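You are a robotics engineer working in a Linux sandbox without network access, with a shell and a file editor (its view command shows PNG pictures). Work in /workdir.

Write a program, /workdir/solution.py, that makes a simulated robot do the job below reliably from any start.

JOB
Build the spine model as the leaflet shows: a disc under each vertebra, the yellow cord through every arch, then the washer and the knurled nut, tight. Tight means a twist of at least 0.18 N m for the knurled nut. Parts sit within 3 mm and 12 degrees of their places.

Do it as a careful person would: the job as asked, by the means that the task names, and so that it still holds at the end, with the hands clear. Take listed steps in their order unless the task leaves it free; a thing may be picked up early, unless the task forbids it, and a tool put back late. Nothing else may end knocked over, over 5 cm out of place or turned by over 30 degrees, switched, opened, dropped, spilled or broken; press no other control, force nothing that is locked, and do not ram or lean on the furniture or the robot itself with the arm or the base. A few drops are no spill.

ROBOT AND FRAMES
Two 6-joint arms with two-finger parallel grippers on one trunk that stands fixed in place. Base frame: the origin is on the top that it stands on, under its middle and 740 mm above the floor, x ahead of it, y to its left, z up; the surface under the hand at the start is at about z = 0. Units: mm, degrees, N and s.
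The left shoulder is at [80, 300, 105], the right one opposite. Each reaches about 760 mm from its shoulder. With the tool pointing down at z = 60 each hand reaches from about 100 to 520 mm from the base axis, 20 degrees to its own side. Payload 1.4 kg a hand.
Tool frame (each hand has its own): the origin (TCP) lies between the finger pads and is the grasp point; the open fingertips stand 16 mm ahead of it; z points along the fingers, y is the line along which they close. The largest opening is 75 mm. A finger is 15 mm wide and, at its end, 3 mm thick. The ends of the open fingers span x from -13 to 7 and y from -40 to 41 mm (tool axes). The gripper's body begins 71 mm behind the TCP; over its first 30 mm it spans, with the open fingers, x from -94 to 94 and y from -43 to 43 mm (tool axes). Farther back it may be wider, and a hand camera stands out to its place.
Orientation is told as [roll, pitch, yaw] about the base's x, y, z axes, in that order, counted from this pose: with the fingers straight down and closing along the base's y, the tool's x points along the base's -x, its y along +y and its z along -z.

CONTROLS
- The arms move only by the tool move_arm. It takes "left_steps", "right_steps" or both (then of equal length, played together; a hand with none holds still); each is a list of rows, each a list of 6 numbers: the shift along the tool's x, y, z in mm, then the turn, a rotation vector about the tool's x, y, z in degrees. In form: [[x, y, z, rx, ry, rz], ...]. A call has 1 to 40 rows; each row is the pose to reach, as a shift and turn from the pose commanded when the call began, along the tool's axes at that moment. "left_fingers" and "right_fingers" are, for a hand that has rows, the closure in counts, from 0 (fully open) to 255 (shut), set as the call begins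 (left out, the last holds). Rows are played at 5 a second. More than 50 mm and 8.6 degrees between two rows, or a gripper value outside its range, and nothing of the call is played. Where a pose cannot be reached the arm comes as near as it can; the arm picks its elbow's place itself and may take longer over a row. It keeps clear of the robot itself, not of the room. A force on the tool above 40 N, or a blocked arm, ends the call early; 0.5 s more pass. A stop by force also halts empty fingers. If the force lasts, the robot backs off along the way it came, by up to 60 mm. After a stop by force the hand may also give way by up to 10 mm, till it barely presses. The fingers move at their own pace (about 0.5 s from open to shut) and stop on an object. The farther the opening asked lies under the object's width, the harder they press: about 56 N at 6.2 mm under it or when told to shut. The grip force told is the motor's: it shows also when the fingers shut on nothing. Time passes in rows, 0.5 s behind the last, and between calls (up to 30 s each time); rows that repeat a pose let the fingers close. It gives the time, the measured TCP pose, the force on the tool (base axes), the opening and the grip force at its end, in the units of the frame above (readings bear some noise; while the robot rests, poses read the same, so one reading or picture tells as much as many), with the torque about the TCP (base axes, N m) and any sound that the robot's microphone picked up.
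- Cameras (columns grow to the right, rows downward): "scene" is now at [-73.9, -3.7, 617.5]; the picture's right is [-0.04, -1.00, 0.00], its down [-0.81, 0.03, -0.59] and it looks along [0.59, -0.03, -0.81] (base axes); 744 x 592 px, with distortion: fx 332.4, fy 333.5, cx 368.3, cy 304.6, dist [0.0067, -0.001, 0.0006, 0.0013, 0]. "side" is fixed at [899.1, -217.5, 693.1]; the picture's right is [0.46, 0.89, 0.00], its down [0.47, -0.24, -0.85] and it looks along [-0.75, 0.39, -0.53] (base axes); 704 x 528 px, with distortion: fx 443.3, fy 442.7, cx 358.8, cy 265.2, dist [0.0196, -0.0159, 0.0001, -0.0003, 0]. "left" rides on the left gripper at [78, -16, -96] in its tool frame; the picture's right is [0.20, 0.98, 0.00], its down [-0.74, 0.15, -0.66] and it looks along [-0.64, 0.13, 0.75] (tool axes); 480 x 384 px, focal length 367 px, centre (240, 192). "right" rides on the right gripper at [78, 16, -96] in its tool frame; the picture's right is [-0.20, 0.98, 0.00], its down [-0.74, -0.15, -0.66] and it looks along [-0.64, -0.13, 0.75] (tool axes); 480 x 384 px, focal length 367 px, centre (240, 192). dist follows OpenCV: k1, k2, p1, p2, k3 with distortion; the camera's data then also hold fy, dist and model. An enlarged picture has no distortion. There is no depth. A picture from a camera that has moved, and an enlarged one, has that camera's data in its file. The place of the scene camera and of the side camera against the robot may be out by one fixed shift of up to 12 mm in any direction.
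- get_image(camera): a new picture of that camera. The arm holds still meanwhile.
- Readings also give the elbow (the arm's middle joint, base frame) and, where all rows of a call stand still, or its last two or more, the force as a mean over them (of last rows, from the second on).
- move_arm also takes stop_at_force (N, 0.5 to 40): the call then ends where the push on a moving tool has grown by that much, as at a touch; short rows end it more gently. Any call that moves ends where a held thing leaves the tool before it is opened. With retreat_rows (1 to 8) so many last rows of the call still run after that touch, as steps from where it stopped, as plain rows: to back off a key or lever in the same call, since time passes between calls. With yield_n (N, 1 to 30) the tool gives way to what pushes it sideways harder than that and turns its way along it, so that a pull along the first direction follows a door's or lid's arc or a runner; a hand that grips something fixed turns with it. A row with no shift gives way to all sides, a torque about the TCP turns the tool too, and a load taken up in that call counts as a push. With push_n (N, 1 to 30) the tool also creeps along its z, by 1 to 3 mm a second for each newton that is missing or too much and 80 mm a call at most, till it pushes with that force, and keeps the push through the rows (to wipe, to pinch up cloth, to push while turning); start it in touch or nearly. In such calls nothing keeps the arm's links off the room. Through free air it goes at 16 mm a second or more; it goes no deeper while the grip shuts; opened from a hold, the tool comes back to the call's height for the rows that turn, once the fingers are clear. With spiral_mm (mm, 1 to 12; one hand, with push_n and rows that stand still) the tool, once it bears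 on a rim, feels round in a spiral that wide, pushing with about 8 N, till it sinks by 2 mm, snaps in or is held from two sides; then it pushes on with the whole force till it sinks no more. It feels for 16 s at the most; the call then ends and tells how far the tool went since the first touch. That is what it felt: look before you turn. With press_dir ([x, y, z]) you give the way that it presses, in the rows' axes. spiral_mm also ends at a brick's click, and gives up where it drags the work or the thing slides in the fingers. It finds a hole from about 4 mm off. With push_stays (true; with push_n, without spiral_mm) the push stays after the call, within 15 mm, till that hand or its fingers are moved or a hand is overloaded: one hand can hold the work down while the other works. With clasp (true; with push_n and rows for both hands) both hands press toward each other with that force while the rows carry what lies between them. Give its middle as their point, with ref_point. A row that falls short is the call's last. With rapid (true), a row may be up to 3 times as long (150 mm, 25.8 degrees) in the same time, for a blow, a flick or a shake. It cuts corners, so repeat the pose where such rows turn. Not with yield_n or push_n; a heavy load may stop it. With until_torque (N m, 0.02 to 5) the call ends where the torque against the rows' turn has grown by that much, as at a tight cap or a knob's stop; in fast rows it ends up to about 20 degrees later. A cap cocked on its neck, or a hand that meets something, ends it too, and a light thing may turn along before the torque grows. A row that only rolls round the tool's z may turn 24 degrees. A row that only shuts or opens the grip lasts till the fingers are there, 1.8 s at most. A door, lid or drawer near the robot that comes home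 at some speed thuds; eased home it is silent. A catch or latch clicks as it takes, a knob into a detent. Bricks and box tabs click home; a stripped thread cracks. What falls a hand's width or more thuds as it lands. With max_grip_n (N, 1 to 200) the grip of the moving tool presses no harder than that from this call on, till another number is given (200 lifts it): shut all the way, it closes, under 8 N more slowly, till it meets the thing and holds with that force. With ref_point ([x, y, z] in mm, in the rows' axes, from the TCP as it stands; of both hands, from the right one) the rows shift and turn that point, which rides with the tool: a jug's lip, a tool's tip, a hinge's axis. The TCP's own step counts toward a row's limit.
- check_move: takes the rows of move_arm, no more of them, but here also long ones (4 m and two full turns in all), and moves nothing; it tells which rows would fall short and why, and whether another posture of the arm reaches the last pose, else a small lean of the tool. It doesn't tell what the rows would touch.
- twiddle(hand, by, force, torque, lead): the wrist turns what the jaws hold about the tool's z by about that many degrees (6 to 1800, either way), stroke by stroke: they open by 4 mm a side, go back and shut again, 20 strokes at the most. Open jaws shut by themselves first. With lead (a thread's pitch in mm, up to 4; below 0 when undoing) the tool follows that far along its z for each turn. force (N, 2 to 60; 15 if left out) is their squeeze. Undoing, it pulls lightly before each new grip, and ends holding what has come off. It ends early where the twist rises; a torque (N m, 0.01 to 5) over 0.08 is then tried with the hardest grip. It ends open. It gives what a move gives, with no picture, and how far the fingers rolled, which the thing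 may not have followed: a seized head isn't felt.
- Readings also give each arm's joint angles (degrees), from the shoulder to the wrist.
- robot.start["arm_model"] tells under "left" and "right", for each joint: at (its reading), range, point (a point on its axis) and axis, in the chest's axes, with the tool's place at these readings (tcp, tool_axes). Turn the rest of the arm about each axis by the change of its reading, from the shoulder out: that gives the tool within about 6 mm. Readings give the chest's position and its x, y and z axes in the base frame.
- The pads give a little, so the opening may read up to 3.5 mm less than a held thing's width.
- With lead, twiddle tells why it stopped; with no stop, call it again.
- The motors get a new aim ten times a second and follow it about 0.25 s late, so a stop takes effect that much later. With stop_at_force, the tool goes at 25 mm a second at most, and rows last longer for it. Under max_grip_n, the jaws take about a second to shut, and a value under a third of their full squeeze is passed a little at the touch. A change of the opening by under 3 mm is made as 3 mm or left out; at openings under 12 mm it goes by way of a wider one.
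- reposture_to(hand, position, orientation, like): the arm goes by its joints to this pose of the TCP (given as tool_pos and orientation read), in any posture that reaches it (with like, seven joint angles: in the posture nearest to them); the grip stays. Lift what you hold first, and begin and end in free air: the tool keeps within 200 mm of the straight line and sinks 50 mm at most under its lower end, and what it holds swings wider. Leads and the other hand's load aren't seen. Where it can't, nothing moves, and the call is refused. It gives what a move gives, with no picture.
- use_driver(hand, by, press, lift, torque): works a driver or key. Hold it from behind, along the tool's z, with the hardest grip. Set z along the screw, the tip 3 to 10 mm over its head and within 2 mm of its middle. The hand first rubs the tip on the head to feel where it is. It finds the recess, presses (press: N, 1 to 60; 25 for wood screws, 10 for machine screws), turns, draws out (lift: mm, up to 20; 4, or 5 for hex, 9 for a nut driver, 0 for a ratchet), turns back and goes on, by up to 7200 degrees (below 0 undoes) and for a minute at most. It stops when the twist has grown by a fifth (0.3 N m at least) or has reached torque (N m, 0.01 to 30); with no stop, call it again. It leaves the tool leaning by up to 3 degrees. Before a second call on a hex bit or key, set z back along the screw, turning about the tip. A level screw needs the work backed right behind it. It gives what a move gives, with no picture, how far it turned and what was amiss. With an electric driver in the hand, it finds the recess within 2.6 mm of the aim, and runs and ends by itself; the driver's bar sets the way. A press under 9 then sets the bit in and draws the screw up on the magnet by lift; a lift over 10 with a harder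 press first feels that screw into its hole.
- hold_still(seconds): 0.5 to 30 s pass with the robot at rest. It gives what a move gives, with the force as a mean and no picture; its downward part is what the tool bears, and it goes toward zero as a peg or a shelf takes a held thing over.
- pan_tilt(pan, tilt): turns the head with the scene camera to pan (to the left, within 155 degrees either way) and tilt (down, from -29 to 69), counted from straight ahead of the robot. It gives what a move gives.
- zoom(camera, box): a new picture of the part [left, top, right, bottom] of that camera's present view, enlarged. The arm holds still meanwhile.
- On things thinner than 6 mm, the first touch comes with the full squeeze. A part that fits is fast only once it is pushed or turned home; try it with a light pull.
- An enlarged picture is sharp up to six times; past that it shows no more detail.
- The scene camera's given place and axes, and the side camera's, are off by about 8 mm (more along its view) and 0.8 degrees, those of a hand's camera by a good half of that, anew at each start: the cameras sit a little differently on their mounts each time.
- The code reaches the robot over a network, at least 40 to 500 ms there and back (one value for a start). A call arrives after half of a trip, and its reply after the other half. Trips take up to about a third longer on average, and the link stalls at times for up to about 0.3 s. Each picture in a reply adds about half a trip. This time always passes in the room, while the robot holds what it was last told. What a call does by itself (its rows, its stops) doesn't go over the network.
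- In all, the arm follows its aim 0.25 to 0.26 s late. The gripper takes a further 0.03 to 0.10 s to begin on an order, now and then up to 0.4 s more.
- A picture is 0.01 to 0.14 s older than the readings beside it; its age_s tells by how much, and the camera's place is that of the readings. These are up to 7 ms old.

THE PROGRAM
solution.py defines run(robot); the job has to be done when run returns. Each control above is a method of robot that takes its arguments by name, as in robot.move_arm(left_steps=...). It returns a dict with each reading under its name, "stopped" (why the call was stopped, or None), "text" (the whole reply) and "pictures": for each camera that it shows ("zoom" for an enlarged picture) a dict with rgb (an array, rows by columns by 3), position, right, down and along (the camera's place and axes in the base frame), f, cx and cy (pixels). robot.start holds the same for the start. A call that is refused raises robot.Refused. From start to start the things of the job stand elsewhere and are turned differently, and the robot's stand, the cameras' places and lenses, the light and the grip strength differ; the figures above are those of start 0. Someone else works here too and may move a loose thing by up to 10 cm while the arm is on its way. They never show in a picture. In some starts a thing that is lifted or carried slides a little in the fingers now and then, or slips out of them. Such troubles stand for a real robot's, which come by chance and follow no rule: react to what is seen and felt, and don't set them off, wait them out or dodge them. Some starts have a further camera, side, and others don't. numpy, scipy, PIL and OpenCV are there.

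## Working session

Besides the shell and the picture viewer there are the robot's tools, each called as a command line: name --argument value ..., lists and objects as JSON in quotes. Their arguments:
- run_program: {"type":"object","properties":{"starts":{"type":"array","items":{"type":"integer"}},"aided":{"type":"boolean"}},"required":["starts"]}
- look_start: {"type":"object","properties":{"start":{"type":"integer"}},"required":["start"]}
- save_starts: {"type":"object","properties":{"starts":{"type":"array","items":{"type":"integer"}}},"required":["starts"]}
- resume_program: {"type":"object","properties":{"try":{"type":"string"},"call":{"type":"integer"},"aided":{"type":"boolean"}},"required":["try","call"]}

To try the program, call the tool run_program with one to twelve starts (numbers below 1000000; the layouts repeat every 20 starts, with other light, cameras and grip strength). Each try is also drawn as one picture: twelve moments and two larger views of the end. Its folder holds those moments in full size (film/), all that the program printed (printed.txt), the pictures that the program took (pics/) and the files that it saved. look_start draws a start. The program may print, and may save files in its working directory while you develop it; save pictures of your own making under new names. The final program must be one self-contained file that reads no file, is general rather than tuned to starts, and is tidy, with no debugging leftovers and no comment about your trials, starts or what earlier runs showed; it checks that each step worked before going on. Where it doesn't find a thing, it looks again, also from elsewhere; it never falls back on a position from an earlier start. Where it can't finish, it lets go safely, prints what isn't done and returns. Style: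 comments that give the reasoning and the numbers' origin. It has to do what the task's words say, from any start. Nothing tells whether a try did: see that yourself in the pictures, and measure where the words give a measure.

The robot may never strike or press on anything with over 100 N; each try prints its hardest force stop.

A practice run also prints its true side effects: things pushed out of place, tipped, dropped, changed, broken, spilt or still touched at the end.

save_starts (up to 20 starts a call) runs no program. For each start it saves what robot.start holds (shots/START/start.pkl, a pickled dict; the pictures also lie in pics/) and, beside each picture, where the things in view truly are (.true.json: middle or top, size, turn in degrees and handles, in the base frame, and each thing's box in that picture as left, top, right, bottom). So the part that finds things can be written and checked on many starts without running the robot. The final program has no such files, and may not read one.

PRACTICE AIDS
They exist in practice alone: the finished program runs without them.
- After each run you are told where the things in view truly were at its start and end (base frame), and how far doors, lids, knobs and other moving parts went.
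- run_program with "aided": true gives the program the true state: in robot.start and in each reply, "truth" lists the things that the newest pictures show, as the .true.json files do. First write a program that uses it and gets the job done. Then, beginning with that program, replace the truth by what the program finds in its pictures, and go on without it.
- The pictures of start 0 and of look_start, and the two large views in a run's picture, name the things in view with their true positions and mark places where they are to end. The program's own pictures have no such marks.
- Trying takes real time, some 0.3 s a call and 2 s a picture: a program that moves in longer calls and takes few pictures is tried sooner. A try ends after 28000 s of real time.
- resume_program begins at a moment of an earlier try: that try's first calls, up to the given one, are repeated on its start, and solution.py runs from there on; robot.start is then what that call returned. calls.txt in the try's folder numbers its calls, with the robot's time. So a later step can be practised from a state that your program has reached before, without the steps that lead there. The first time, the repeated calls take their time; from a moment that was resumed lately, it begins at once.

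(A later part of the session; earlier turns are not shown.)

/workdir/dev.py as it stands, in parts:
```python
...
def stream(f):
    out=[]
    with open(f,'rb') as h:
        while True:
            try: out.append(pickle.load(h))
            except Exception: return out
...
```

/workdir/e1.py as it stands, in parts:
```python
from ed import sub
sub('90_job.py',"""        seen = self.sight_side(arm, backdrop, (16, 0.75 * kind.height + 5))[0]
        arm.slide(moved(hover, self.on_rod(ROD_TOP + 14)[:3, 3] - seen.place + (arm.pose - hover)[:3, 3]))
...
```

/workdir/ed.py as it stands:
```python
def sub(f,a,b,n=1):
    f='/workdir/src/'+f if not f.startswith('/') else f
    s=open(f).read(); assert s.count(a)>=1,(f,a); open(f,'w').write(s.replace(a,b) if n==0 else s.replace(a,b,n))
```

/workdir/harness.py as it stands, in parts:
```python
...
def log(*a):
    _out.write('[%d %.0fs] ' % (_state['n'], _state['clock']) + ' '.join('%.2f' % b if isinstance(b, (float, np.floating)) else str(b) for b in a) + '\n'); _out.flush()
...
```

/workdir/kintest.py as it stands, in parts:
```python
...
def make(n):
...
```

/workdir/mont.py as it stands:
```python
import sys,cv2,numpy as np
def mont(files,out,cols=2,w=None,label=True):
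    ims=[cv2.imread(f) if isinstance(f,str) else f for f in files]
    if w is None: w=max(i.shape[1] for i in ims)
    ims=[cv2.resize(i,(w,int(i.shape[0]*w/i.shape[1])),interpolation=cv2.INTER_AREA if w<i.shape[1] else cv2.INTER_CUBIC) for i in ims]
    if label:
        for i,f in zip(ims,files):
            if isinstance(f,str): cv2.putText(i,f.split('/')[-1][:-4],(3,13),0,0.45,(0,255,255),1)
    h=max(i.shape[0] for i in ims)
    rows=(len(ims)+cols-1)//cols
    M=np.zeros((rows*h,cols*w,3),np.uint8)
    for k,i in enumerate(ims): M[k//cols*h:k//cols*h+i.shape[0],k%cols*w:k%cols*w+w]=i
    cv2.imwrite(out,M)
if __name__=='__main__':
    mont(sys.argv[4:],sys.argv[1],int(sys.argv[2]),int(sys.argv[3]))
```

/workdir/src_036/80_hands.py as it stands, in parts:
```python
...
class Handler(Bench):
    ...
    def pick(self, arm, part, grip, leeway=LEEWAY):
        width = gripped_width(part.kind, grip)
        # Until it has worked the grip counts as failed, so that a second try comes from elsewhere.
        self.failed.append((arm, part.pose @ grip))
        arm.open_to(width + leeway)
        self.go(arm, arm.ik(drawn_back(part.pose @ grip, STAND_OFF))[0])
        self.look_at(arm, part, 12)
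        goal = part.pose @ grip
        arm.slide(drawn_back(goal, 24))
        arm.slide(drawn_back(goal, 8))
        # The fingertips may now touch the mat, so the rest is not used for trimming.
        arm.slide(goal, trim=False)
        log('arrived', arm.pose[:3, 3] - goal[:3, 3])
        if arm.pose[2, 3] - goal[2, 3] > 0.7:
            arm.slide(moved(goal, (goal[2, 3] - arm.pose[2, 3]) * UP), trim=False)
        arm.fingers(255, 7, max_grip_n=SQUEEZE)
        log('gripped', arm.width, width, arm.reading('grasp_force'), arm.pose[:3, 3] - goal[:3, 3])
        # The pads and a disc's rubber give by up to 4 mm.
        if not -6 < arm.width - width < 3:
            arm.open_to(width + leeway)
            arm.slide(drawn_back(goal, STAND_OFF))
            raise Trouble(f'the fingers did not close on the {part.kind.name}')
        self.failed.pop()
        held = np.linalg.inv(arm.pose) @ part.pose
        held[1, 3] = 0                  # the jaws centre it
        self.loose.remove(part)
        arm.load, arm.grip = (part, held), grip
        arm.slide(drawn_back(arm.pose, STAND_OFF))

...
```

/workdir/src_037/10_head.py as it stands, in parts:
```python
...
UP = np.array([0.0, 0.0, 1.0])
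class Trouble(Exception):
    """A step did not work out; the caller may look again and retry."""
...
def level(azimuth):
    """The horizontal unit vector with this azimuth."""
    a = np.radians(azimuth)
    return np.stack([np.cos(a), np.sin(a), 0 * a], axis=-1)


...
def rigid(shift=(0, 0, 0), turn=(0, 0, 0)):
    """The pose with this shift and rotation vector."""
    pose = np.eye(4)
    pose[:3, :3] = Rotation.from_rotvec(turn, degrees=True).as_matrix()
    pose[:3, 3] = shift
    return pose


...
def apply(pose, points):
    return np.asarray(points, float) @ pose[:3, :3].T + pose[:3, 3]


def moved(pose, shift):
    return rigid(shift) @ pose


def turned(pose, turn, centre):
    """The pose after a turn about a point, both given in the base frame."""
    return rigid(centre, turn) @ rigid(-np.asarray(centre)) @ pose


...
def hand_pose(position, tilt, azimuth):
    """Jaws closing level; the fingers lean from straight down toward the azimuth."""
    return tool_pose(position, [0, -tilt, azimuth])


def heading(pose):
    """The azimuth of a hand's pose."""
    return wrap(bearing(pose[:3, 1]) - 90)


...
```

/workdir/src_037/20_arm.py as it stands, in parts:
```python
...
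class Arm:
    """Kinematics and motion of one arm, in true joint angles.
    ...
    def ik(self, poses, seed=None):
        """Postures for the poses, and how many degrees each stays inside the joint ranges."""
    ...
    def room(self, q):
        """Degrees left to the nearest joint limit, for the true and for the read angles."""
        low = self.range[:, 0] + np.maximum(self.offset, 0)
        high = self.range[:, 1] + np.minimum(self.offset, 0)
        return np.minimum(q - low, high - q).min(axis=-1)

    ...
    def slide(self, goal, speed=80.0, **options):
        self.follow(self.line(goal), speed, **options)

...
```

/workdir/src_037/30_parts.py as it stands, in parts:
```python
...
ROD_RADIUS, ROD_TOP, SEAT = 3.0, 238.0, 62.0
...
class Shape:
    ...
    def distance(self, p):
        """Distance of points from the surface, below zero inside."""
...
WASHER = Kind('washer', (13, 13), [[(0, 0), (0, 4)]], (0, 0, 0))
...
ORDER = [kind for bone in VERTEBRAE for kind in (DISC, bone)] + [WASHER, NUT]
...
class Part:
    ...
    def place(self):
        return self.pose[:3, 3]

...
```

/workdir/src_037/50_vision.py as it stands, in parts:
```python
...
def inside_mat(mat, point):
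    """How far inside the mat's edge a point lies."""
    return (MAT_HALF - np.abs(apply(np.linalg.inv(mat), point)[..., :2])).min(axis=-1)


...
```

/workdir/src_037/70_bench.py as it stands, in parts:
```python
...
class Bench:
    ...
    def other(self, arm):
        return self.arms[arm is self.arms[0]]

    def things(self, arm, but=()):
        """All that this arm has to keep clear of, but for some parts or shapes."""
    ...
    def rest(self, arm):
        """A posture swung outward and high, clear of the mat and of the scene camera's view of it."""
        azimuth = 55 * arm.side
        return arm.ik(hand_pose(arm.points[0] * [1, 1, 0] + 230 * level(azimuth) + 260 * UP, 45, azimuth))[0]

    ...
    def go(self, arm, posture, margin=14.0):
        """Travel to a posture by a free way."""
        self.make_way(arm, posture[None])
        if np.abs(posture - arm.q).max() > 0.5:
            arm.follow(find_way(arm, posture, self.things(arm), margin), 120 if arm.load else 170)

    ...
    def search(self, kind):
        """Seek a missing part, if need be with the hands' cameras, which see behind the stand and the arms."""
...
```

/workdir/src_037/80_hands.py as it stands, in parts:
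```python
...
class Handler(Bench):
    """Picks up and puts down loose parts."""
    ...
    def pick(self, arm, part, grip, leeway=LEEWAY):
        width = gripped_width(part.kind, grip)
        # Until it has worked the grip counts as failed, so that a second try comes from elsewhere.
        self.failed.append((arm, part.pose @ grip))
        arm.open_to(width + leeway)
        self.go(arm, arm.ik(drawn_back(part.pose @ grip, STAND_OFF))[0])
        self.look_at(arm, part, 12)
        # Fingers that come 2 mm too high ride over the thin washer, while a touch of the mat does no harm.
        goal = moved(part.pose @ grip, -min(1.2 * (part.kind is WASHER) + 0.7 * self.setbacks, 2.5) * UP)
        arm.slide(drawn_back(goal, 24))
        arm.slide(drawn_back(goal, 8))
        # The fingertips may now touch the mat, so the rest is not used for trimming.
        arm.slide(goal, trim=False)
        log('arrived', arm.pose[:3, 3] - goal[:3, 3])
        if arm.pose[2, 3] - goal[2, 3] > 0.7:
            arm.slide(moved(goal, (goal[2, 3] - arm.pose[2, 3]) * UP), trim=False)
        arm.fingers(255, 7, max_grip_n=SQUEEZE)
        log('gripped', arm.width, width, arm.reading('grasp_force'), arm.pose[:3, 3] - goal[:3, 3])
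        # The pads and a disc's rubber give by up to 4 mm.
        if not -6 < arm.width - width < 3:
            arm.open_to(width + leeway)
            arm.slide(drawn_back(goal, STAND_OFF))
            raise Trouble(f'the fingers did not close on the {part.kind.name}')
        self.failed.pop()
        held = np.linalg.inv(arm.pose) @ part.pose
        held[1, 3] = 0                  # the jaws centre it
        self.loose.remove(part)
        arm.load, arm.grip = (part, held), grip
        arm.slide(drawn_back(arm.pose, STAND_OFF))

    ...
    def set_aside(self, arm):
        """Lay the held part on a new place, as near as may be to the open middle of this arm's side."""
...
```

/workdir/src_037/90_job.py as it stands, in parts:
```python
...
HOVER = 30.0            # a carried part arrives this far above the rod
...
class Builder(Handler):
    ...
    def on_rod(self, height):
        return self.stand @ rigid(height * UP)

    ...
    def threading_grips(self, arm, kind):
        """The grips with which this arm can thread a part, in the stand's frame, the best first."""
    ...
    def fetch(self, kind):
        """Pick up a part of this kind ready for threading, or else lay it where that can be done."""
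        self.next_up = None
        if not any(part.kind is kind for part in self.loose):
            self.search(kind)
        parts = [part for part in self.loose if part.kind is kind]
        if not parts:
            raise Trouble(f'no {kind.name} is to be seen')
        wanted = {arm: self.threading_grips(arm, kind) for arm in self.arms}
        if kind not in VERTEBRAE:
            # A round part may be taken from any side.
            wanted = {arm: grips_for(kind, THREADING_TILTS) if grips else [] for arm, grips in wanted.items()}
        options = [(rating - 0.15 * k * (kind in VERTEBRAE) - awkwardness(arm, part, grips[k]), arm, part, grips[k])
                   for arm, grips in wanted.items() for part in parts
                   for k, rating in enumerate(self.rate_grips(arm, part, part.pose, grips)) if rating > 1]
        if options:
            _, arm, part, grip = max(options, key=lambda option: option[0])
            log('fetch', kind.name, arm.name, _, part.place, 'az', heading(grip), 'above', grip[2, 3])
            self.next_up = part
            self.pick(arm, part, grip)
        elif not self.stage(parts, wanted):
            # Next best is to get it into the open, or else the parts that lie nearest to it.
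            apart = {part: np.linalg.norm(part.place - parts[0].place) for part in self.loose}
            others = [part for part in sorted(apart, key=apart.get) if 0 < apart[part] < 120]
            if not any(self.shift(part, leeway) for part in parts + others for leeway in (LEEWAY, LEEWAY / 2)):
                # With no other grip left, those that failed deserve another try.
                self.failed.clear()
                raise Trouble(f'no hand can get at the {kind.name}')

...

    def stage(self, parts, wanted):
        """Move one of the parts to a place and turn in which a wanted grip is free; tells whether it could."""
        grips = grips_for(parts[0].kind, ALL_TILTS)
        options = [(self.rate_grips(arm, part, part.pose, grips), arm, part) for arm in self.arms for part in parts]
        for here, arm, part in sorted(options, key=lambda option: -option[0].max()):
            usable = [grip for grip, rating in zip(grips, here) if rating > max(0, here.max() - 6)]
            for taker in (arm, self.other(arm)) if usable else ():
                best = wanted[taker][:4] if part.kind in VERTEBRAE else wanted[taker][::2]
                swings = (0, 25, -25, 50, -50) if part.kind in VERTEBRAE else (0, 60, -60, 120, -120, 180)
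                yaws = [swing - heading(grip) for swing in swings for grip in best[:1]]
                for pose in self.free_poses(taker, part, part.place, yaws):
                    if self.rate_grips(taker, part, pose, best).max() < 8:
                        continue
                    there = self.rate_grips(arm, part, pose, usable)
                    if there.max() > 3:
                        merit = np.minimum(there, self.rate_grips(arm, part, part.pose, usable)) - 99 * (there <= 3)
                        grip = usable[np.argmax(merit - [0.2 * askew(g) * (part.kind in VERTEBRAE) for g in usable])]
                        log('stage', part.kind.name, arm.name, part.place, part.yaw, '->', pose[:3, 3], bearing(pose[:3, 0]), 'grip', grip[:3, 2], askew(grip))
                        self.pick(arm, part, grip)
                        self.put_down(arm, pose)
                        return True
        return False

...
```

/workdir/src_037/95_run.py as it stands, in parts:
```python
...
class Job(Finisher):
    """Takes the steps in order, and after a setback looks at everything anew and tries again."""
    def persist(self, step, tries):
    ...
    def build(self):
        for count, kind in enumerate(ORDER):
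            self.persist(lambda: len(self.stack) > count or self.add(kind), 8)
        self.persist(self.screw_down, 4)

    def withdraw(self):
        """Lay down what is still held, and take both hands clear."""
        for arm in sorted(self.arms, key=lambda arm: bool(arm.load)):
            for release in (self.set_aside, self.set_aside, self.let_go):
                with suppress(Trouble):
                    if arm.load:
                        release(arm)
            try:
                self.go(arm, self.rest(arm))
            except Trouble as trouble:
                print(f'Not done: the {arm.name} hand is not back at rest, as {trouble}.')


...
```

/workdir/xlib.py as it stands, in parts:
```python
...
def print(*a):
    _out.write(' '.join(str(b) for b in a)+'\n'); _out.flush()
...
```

```bash
cd /workdir && cat > t27.py <<'EOF'
from dev import *
import re,glob,sys
num=lambda l:int(l[1:].split()[0])
ims=[]
for d in sorted(glob.glob('runs/03[5-7]_*')):
    L=open(d+'/out.txt').read().splitlines()
    ks=[i for i,l in enumerate(L) if re.search(r'\] (fetch|stage|shift) washer',l)]
    if not ks: continue
    calls=[c for c in stream(d+'/replay.pkl') if 'refused' not in c[2]]
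    for k in ks:
        nxt=next((i for i in range(k+1,len(L)) if re.search(r'\] (fetch|stage|shift) ',L[i])),len(L))
        g=[l for l in L[k:nxt] if '] gripped' in l]
        if not g: continue
        a=[l for l in L[k:nxt] if '] arrived' in l][0]; lk=[l for l in L[k:nxt] if '] look' in l][0]
        n=num(g[0]); out=any('left the tool' in l for l in L[k:nxt])
        V=lambda l,i:np.array(re.findall(r'\[([^\]]*)\]',l)[i].split(),float)
        before=V(g[0],-1)-(np.array(calls[n][2]['left_tool_pos'])-calls[n-1][2]['left_tool_pos'])
        print(d[7:],'seen z %.1f'%V(lk,1)[2],'arrived',V(a,1),'before closing',before,'abs tip z %.1f'%(V(lk,1)[2]+before[2]+.3-1.2*('037' in d)),'OUT' if out else 'MISS' if calls[n][2]['left_width']<5 else '')
EOF
python3 t27.py; ./py '
J=load_state("038_start58",69,Replay("038_start58"))
for n in (0,1):
    print([len(J.threading_grips(a,VERTEBRAE[0])) for a in J.arms],[[round(heading(g)) for g in J.threading_grips(a,VERTEBRAE[0])] for a in J.arms])
    J.stack.append(Part(DISC,J.on_rod(J.seat)))
print([a.offset for a in J.arms])
'
```

```text
5_start61 seen z 7.7 arrived [-0.58 -2.99  1.22] before closing [ 0.91 -4.27 -0.14] abs tip z 7.9 
5_start62 seen z 8.5 arrived [0.33 0.41 0.26] before closing [0.41 0.61 0.28] abs tip z 9.0 
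5_start64 seen z 7.8 arrived [-0.01 -0.15  0.3 ] before closing [-0.1  -0.23  0.27] abs tip z 8.4 
5_start65 seen z 8.0 arrived [-0.78 -0.19  0.59] before closing [-0.76 -0.32  0.52] abs tip z 8.8 OUT
5_start65 seen z 13.3 arrived [-0.6  -0.21  0.04] before closing [-0.55 -0.17  0.04] abs tip z 13.7 
5_start67 seen z 9.6 arrived [-0.88 -0.98  0.59] before closing [-0.67 -0.51  0.45] abs tip z 10.3 
5_start69 seen z 8.3 arrived [-1.68 -0.22  0.51] before closing [-1.56 -0.22  0.4 ] abs tip z 9.0 
5_start70 seen z -1.3 arrived [2.1  0.08 2.49] before closing [ 2.69  0.5  -0.67] abs tip z -1.7 
5_start76 seen z -2.7 arrived [1.39 1.16 0.39] before closing [1.44 1.14 0.32] abs tip z -2.1 
5_start78 seen z 11.1 arrived [-0.05  0.71  0.27] before closing [0.09 0.83 0.23] abs tip z 11.6 
6_start80 seen z 8.9 arrived [-0.1  -0.27  0.42] before closing [-0.22 -0.7   0.46] abs tip z 9.7 
6_start83 seen z 9.2 arrived [-2.11  0.39  0.11] before closing [-2.09  0.37  0.06] abs tip z 9.5 
6_start85 seen z 8.6 arrived [-1.31 -0.04  0.21] before closing [-1.28  0.05  0.15] abs tip z 9.0 
6_start86 seen z 9.5 arrived [-0.29  0.06 -0.02] before closing [-0.36  0.   -0.04] abs tip z 9.8 OUT
6_start86 seen z 9.3 arrived [ 2.3  -0.59  2.29] before closing [ 1.98 -0.28 -0.66] abs tip z 9.0 
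6_start88 seen z 9.9 arrived [ 0.48  1.58 -0.42] before closing [ 0.37  1.62 -0.37] abs tip z 9.8 
6_start91 seen z 10.5 arrived [ 1.98 -0.9   3.67] before closing [ 1.56 -2.36 -0.96] abs tip z 9.8 
6_start92 seen z 9.2 arrived [ 0.46 -0.59 -0.67] before closing [ 0.9  -0.39 -0.55] abs tip z 8.9 
6_start94 seen z -2.6 arrived [-0.66  0.43 -0.31] before closing [-0.5  -0.05 -0.36] abs tip z -2.6 
6_start95 seen z 8.9 arrived [-0.69 -0.54 -0.18] before closing [-0.92 -0.6  -0.02] abs tip z 9.2 MISS
6_start95 seen z 8.9 arrived [-0.81  0.42 -0.9 ] before closing [-0.64  0.71 -0.93] abs tip z 8.2 MISS
6_start95 seen z 1.6 arrived [1.06 0.03 1.42] before closing [ 0.27 -1.07 -1.61] abs tip z 0.3 
6_start97 seen z 8.5 arrived [3.21 0.49 1.8 ] before closing [3.58 0.96 0.45] abs tip z 9.2 
6_start99 seen z 9.1 arrived [ 0.01 -0.93  0.55] before closing [ 0.15 -1.1   0.61] abs tip z 10.0 
7_start100 seen z 8.8 arrived [1.59 0.68 1.63] before closing [2.78 0.85 1.  ] abs tip z 8.9 
7_start101 seen z 8.0 arrived [ 1.57 -1.11  2.12] before closing [ 2.62 -0.44  0.71] abs tip z 7.9 
7_start102 seen z 8.2 arrived [-0.03 -0.39  0.67] before closing [ 0.2  -0.27  0.53] abs tip z 7.8 OUT
7_start102 seen z 9.3 arrived [0.56 0.53 1.31] before closing [0.91 0.25 1.43] abs tip z 9.8 
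7_start104 seen z 7.6 arrived [ 0.21 -1.43  0.93] before closing [ 1.6  -0.77  0.49] abs tip z 7.2 
7_start107 seen z 9.6 arrived [ 0.03 -1.71  1.39] before closing [ 1.72 -3.59  1.37] abs tip z 10.1 
7_start109 seen z 9.3 arrived [ 0.3  -0.25  2.62] before closing [ 0.35 -1.36  1.56] abs tip z 10.0 
7_start110 seen z -2.2 arrived [-0.34  0.46  1.36] before closing [2.37 0.15 0.92] abs tip z -2.2 
7_start113 seen z 6.8 arrived [0.5  0.27 1.27] before closing [ 1.31 -0.06  1.38] abs tip z 7.3 
7_start114 seen z -2.2 arrived [-1.36  0.17  1.  ] before closing [-1.53  0.09  0.8 ] abs tip z -2.3 OUT
7_start114 seen z -0.6 arrived [1.32 1.01 1.97] before closing [1.43 1.69 0.57] abs tip z -0.9 
7_start116 seen z -3.3 arrived [ 1.07 -1.35  1.29] before closing [ 1.2  -1.45  0.12] abs tip z -4.1 
7_start117 seen z 9.0 arrived [ 0.65 -0.75  1.44] before closing [ 1.26 -1.2   1.46] abs tip z 9.6 
7_start118 seen z 11.4 arrived [1.37 1.29 2.13] before closing [3.38 0.65 1.17] abs tip z 11.6 
[15, 0] [[-5, 0, -10, -15, -20, 5, -25, -10, -15, -5, -20, 0, -25, 10, 5], []]
[15, 0] [[-5, 0, -10, -15, -20, 5, -25, -10, -15, -5, -20, 0, -25, 10, 5], []]
[array([-0.3 ,  0.03, -0.32,  0.91, -0.11, -2.11]), array([ 1.31, -0.14,  0.15, -0.4 ,  1.94,  3.13])]
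```

```bash
cd /workdir && cat kintest.py; ./py '
J=load_state("038_start58",134,Replay("038_start58")) if 0 else load_state("038_start58",126,Replay("038_start58"))
L,R=J.arms; K=VERTEBRAE[0]
J.stack.append(Part(DISC,J.on_rod(J.seat)))
for p in J.loose: print(p.kind.name[:6],p.place.round(),round(p.yaw),end="; ")
print()
g=[g for g in grips_for(K,THREADING_TILTS) if askew(g)<45]
q,room=R.ik(np.array([J.on_rod(ROD_TOP)@x for x in g]))
for k in np.argsort(-room)[:4]: print(round(heading(g[k])),g[k][2,2].round(2),room[k].round(1),q[k].round(),J.lowest(R,K,g[k]),R.ik(J.on_rod(ROD_TOP+30)@g[k]))
print(R.range)
part=[p for p in J.loose if p.kind is K][0]
best=J.threading_grips(L,K)[:4]; grips=grips_for(K,ALL_TILTS); here=J.rate_grips(R,part,part.pose,grips)
print("here",[(round(heading(g)),round(np.degrees(np.arcsin(-g[2,0]))),round(h)) for g,h in zip(grips,here) if h>0])
usable=[g for g,h in zip(grips,here) if h>0]
n=0
for pose in J.free_poses(L,part,part.place,[s-heading(best[0]) for s in (0,25,-25,50,-50)]):
    a=J.rate_grips(L,part,pose,best).max()
    if a>1: print(pose[:2,3].round(),round(bearing(pose[:3,0])),a.round(1),J.rate_grips(R,part,pose,usable).max().round(1),J.rate_grips(R,part,pose,grips).max().round(1)); n+=1
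    if n>14: break
'
```

```text
"""planning only: python3 kintest.py 0 1 2 ..."""
import sys,time,dev
from dev import *
dev.quiet|={'lower','arrived','gripped','beside','stroke','tighten','fetch'}
def play(arm,path,trim=True,**o):
    if arm.room(np.array(path)).min()<0: print('  out of range',arm.name)
    arm.read=np.array(path[-1],float); arm.aim=arm.q; arm.command=arm.read
Arm.play=play
def fingers(arm,counts,rows=3,**o):
    w=np.interp(counts,[0,80,115,130,180,255],[75,51,41,37,22,0])
    if counts==255: w=arm.width if arm.load else 26 if len(J.stack)==12 else arm.width-12
    arm.link.reply[arm.name+'_width']=w
Arm.fingers=fingers
Handler.look_at=lambda *a:None
Builder.sight_hole=lambda *a:np.zeros(3)
Builder.sight_side=lambda *a:None
Camera.look=lambda *a:None
class S:
    def __init__(s,part): s.part=part; s.score=1
Builder.sight_stacked=lambda s,v,p,r:S(p)
Finisher.tighten=lambda *a:.35
dev.quiet|={'steady','swing'}
dev.show=lambda *a:None
dev.quiet|={'seated','nut'}
def review(s):
    for arm in s.arms: s.go(arm,s.rest(arm))
Bench.review=review
cnt=[0]
def felt(s,arm,what):
    cnt[0]+=1; return cnt[0]*(10 if what=='force' else .05)
Finisher.felt=felt
MOUNTS=pickle.load(open('/workdir/mounts.pkl','rb'))
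dev.quiet|={'mat'}
def make(n):
    J=Job(Fake(n)); v=View(J.scene,J.link.robot.start['pictures']['scene']); J.scene.mount[:],v.rgb=MOUNTS[n]
    J.scene.look=lambda *a:v
    J.find_surroundings(Plan([v]))
    t=next(t for t in truth(n) if t['name']=='spine stand')
    J.stand=rigid([*t['centre'][:2],MAT_TOP],(t['yaw']+90)*UP)@rigid((-BASE_BEHIND,0,0))
    J.loose=[Part(k,rigid(c-k.height/2*UP,yaw*UP)) for k,c,yaw,tilt in true_parts(n)]
    for arm in J.arms: arm.play([J.rest(arm)])
    return J
if __name__=='__main__':
  for n in map(int,sys.argv[1:]):
    t=time.process_time(); J=make(n); print('== layout',n,'stand',J.stand[:2,3],'parts',len(J.loose))
    try: J.build(); J.withdraw()
    except Trouble as e: print('FAILED',e)
    if max(np.abs(a.q-J.rest(a)).max() for a in J.arms)>1: print('NOT AT REST')
    print('cpu %.0f'%(time.process_time()-t),flush=True)
blue v [420. 185.  10.] -17; green  [265. -67.  10.] -2; orange [302. 303.  10.] -15; red ve [377. -59.  10.] -14; disc [ 241. -158.   10.] 0; disc [ 311. -159.   10.] 0; disc [315. 192.  10.] 0; disc [431. 285.  10.] 0; disc [531. 294.   9.] 0; nut [484.  45.  10.] 0; washer [498. 126.  10.] 0; purple [ 437. -183.   10.] 167; 
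25 -0.71 17.9 [ 59.  25.  49.  70. 118.  32.] (inf, -1) (array([ 59.44,  35.94,  21.01,  86.14, 117.83,  31.87]), np.float64(1.4618451764589082))
20 -0.71 12.8 [ 60.  28.  43.  75. 121.  37.] (inf, -1) (array([ 60.29,  36.33,  21.34,  87.93, 121.24,  37.25]), np.float64(-99.0))
25 -0.75 8.2 [ 58.  31.  36.  79. 115.  33.] (inf, -1) (array([ 58.37,  38.26,  17.03,  90.82, 115.08,  32.46]), np.float64(-99.0))
15 -0.71 6.0 [ 61.  33.  35.  82. 124.  43.] (inf, -1) (array([ 61.03,  34.93,  25.43,  88.1 , 124.34,  42.87]), np.float64(-99.0))
[[-148.  173.]
 [ -88.  118.]
 [   2.  175.]
 [ -88.   88.]
 [   2.  178.]
 [-118.  118.]]
here [(-180, 0, 0), (-175, 0, 7), (-170, 0, 7), (-165, 0, 7), (-160, 0, 7), (-155, 0, 7), (-150, 0, 7), (-180, 15, 3), (-175, 15, 8), (-170, 15, 8), (-165, 15, 7), (-160, 15, 7), (-155, 15, 7), (-150, 15, 7), (150, 30, 4), (165, 30, 1), (170, 30, 2), (175, 30, 4), (-180, 30, 7), (-175, 30, 8), (-170, 30, 7), (-165, 30, 4), (-160, 30, 2), (-155, 30, 0), (155, 45, 3), (-180, 45, 2), (-175, 45, 2), (-170, 45, 2)]
[ 380. -147.] -24 3.7 -1.0 10.0
[ 380. -147.] -74 2.6 6.6 10.0
[486.  -8.] -81 6.9 10.0 10.0
[510. 200.] -58 1.2 -1.0 -1.0
[513. 230.] -54 8.2 -1.0 -1.0
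```

```bash
cd /workdir && ./py '
import glob
O=[]
for d in sorted(glob.glob("runs/03[4-8]_*")):
    run=d[5:]; S=stream(d+"/states.pkl")
    class R:
        start=None
    J=_thaw(S[0][1],R) if "_thaw" in globals() else __import__("dev")._thaw(S[0][1],R)
    O+=[a.offset for a in J.arms]
O=np.array(O); print(len(O),O.mean(0),O.std(0),np.abs(O).max(0)); np.save("offsets.npy",O)
'
cat > mc.py <<'EOF'
"""planning only, with random offsets and moved parts: python3 mc.py seed0 seed1 [step]"""
import sys,time,dev,kintest,io,contextlib
from kintest import *
O=np.load('/workdir/offsets.npy')
def one(seed):
    rng=np.random.default_rng(seed); J=kintest.J=make(seed%20)
    for arm in J.arms:
        arm.offset[:]=O.mean(0)+O.std(0)*rng.normal(size=6); arm.play([J.rest(arm)])
    J.stand=moved(J.stand,[*rng.normal(size=2)*1.5,0])
    for p in J.loose: p.pose=moved(p.pose,rng.normal(size=3)*[1.5,1.5,.5])
    events=set(rng.integers(0,14,size=1)); count=[0]
    def look_at(s,arm,part,reach):
        count[0]+=1
        if count[0]-1 not in events: return
        balls=part.kind.shape.balls; T=s.things(arm,[part,s.other(arm)])
        for _ in range(60):
            pose=moved(turned(part.pose,rng.uniform(-25,25)*UP,part.place),rng.uniform(30,100)*level(rng.uniform(0,360)))
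            d=inside_mat(s.mat,pose[:3,3])
            if -25<d<15 or d<0 and part.place[2]>5: continue
            pose[2,3]=10*(d>0); c=apply(pose,balls[:,:3])
            if all((sh.distance(apply(np.linalg.inv(at),c))-balls[:,3]).min()>8 for sh,at in T):
                print('moved',part.kind.name,part.place,pose[:3,3]); part.pose=pose; s.failed.pop(); raise Trouble('moved')
    Handler.look_at=look_at
    try: J.build(); J.withdraw()
    except Trouble as e: print('FAILED',len(J.stack),e)
    return J
def play(arm,path,trim=True,**o):
    if arm.room(np.array(path)).min()<0: print('TROUBLE out of range',arm.name)
    arm.read=np.array(path[-1],float)-arm.offset; arm.aim=arm.q; arm.command=arm.read
Arm.play=play
if __name__=='__main__':
    for seed in range(*map(int,sys.argv[1:])) if len(sys.argv)>2 else map(int,sys.argv[1].split(',')):
        f=io.StringIO(); t=time.process_time()
        with contextlib.redirect_stdout(f):
            try: one(seed)
            except Exception as e:
                import traceback; print('FAILED CRASH',traceback.format_exc().replace('\n','|')[-400:])
        open(f'/tmp/mc_{seed}.txt','w').write(f.getvalue())
        L=[l.replace('[0] ','').replace('TROUBLE ','') for l in f.getvalue().splitlines() if ('TROUBLE' in l or 'FAILED' in l or 'Not done' in l) and 'moved' not in l]
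        print(seed,'L%d'%(seed%20),'cpu %.0f'%(time.process_time()-t),'moves',f.getvalue().count('] stage')+f.getvalue().count('] shift'),'; '.join(dict.fromkeys(L)),flush=True)
EOF
cat > mcr <<'EOF'
#!/bin/bash
export OMP_NUM_THREADS=1 OPENBLAS_NUM_THREADS=1
cd /workdir
python3 mc.py $1 $2 2 > /tmp/m0.txt 2>&1 &
python3 mc.py $(($1+1)) $2 2 > /tmp/m1.txt 2>&1; wait
cat /tmp/m0.txt /tmp/m1.txt | sort -n > /tmp/m_$1.txt; wc -l < /tmp/m_$1.txt; grep -vE "moves [0-5] *$" /tmp/m_$1.txt | cut -c1-260
EOF
chmod +x mcr; ./mcr 0 200
```

```text
120 [ 0.16  0.46 -0.59  0.23 -0.08 -0.66] [1.67 0.35 0.49 2.59 1.43 2.37] [3.54 1.41 1.78 5.2  3.   5.96]
Still running in the background as job /tmp/bash_jobs.1000/08fd38e98673 (pid 22306).
```

```bash
cat /tmp/bash_jobs.1000/08fd38e98673/stdout
```

```text
120 [ 0.16  0.46 -0.59  0.23 -0.08 -0.66] [1.67 0.35 0.49 2.59 1.43 2.37] [3.54 1.41 1.78 5.2  3.   5.96]
200
15 L15 cpu 15 moves 0 no hand can get at the disc; FAILED 8 no hand can get at the disc
99 L19 cpu 17 moves 1 the left arm finds no free way
```

```bash
cd /workdir && head -5 /tmp/mc_15.txt; cat > t28.py <<'EOF'
from mc import *
import sys
with contextlib.redirect_stdout(io.StringIO()): J=one(int(sys.argv[1]))
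kind=ORDER[len(J.stack)]
part=[p for p in J.loose if p.kind is kind][0]
print(part.place,'mat',apply(np.linalg.inv(J.mat),part.place),'leaflet',apply(np.linalg.inv(J.leaflet),part.place))
EOF
python3 t28.py 15; cat /tmp/mc_99.txt | cut -c1-150
```

```text
moved disc [550.12 204.78  -0.21] [627.91 157.59   0.  ]
[0] TROUBLE moved
[0] TROUBLE no hand can get at the disc
[0] TROUBLE no hand can get at the disc
[0] TROUBLE no hand can get at the disc
[627.91 157.59   0.  ] mat [274.38 196.91 -10.01] leaflet [ 95.05 219.61  -0.01]
moved disc [278.49  84.4    9.56] [245.98  87.48  10.  ]
[0] TROUBLE moved
[0] TROUBLE the left arm finds no free way
[0] stage orange vertebra left [266.96 214.15  10.92] -168.00 -> [254.09 200.69  10.  ] 42.88 grip [ 0.21 -0.   -0.98] 0.00
```

```bash
cd /workdir && cat > /tmp/e.py <<'EOF'
import sys; sys.path.insert(0,'/workdir')
from ed import sub
sub('80_hands.py','''        # Fingers that come 2 mm too high ride over the thin washer, while a touch of the mat does no harm.
        goal = moved(part.pose @ grip, -min(1.2 * (part.kind is WASHER) + 0.7 * self.setbacks, 2.5) * UP)
''','''        goal = part.pose @ grip
''')
sub('80_hands.py','''        if arm.pose[2, 3] - goal[2, 3] > 0.7:
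            arm.slide(moved(goal, (goal[2, 3] - arm.pose[2, 3]) * UP), trim=False)
''','''        # The jolt of closing may lift the tips 2 mm, half the washer's height, unless they bear lightly on the mat.
        sink = arm.pose[2, 3] - goal[2, 3] + (2.5 if part.kind is WASHER else min(0.7 * self.setbacks, 2))
        if sink > 0.7:
            arm.slide(moved(goal, -sink * UP), trim=False)
''')
sub('90_job.py','''        elif not self.stage(parts, wanted):''','''        elif not any(self.stage(parts, wanted, freedom) for freedom in (8, 2.5)):''')
sub('90_job.py','''    def stage(self, parts, wanted):
        """Move one of the parts to a place and turn in which a wanted grip is free; tells whether it could."""''','''    def stage(self, parts, wanted, freedom):
        """Move one of the parts to a place and turn in which a wanted grip is this free; tells whether it could."""''')
sub('90_job.py','''best).max() < 8:''','''best).max() < freedom:''')
EOF
python3 /tmp/e.py; ./py '
J=load_state("038_start58",69,Replay("038_start58"))
J.stack.append(Part(DISC,J.on_rod(J.seat)))
J.pick=lambda *a:None; J.put_down=lambda *a:None;J.set_aside=lambda *a:None
import time;t=time.time();J.fetch(VERTEBRAE[0]);print(time.time()-t)'
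cat > x_wash.py <<'EOF'
MINUTES = 45
def _get(self, kind):
    for _ in range(4):
        for arm in self.arms:
            if arm.load and arm.load[0] is self.next_up: return arm
            if arm.load: self.set_aside(arm)
        self.fetch(kind)
    raise Trouble('not within reach')
def _build(self):
    kind = WASHER
    def once():
        arm = _get(self, kind)
        held = arm.load[1]
        swing = heading(np.linalg.inv(held)) - heading(self.threading_grips(arm, kind)[0])
        arm.load = arm.load[0], held @ rigid(turn=swing * UP)
        hover = self.on_rod(ROD_TOP + HOVER) @ np.linalg.inv(arm.load[1])
        high = arm.ik(hand_pose(hover[:3, 3] + 35 * UP, 55, heading(hover)))[0]
        self.go(arm, high); arm.slide(hover); log('CARRIED', arm.width)
        self.set_aside(arm)
    for count in range(9):
        try: self.persist(once, 3)
        except Trouble as t: log('LOST', t); break
Job.build = _build
EOF
python3 build.py dev x_wash.py
```

```text
[0] stage purple vertebra right [ 469.97 -153.83    9.97] -97.50 -> [ 380.32 -147.47   10.06] -24.41 grip [ 0.  0. -1.] 5.00
2.077864170074463
2295 lines
```

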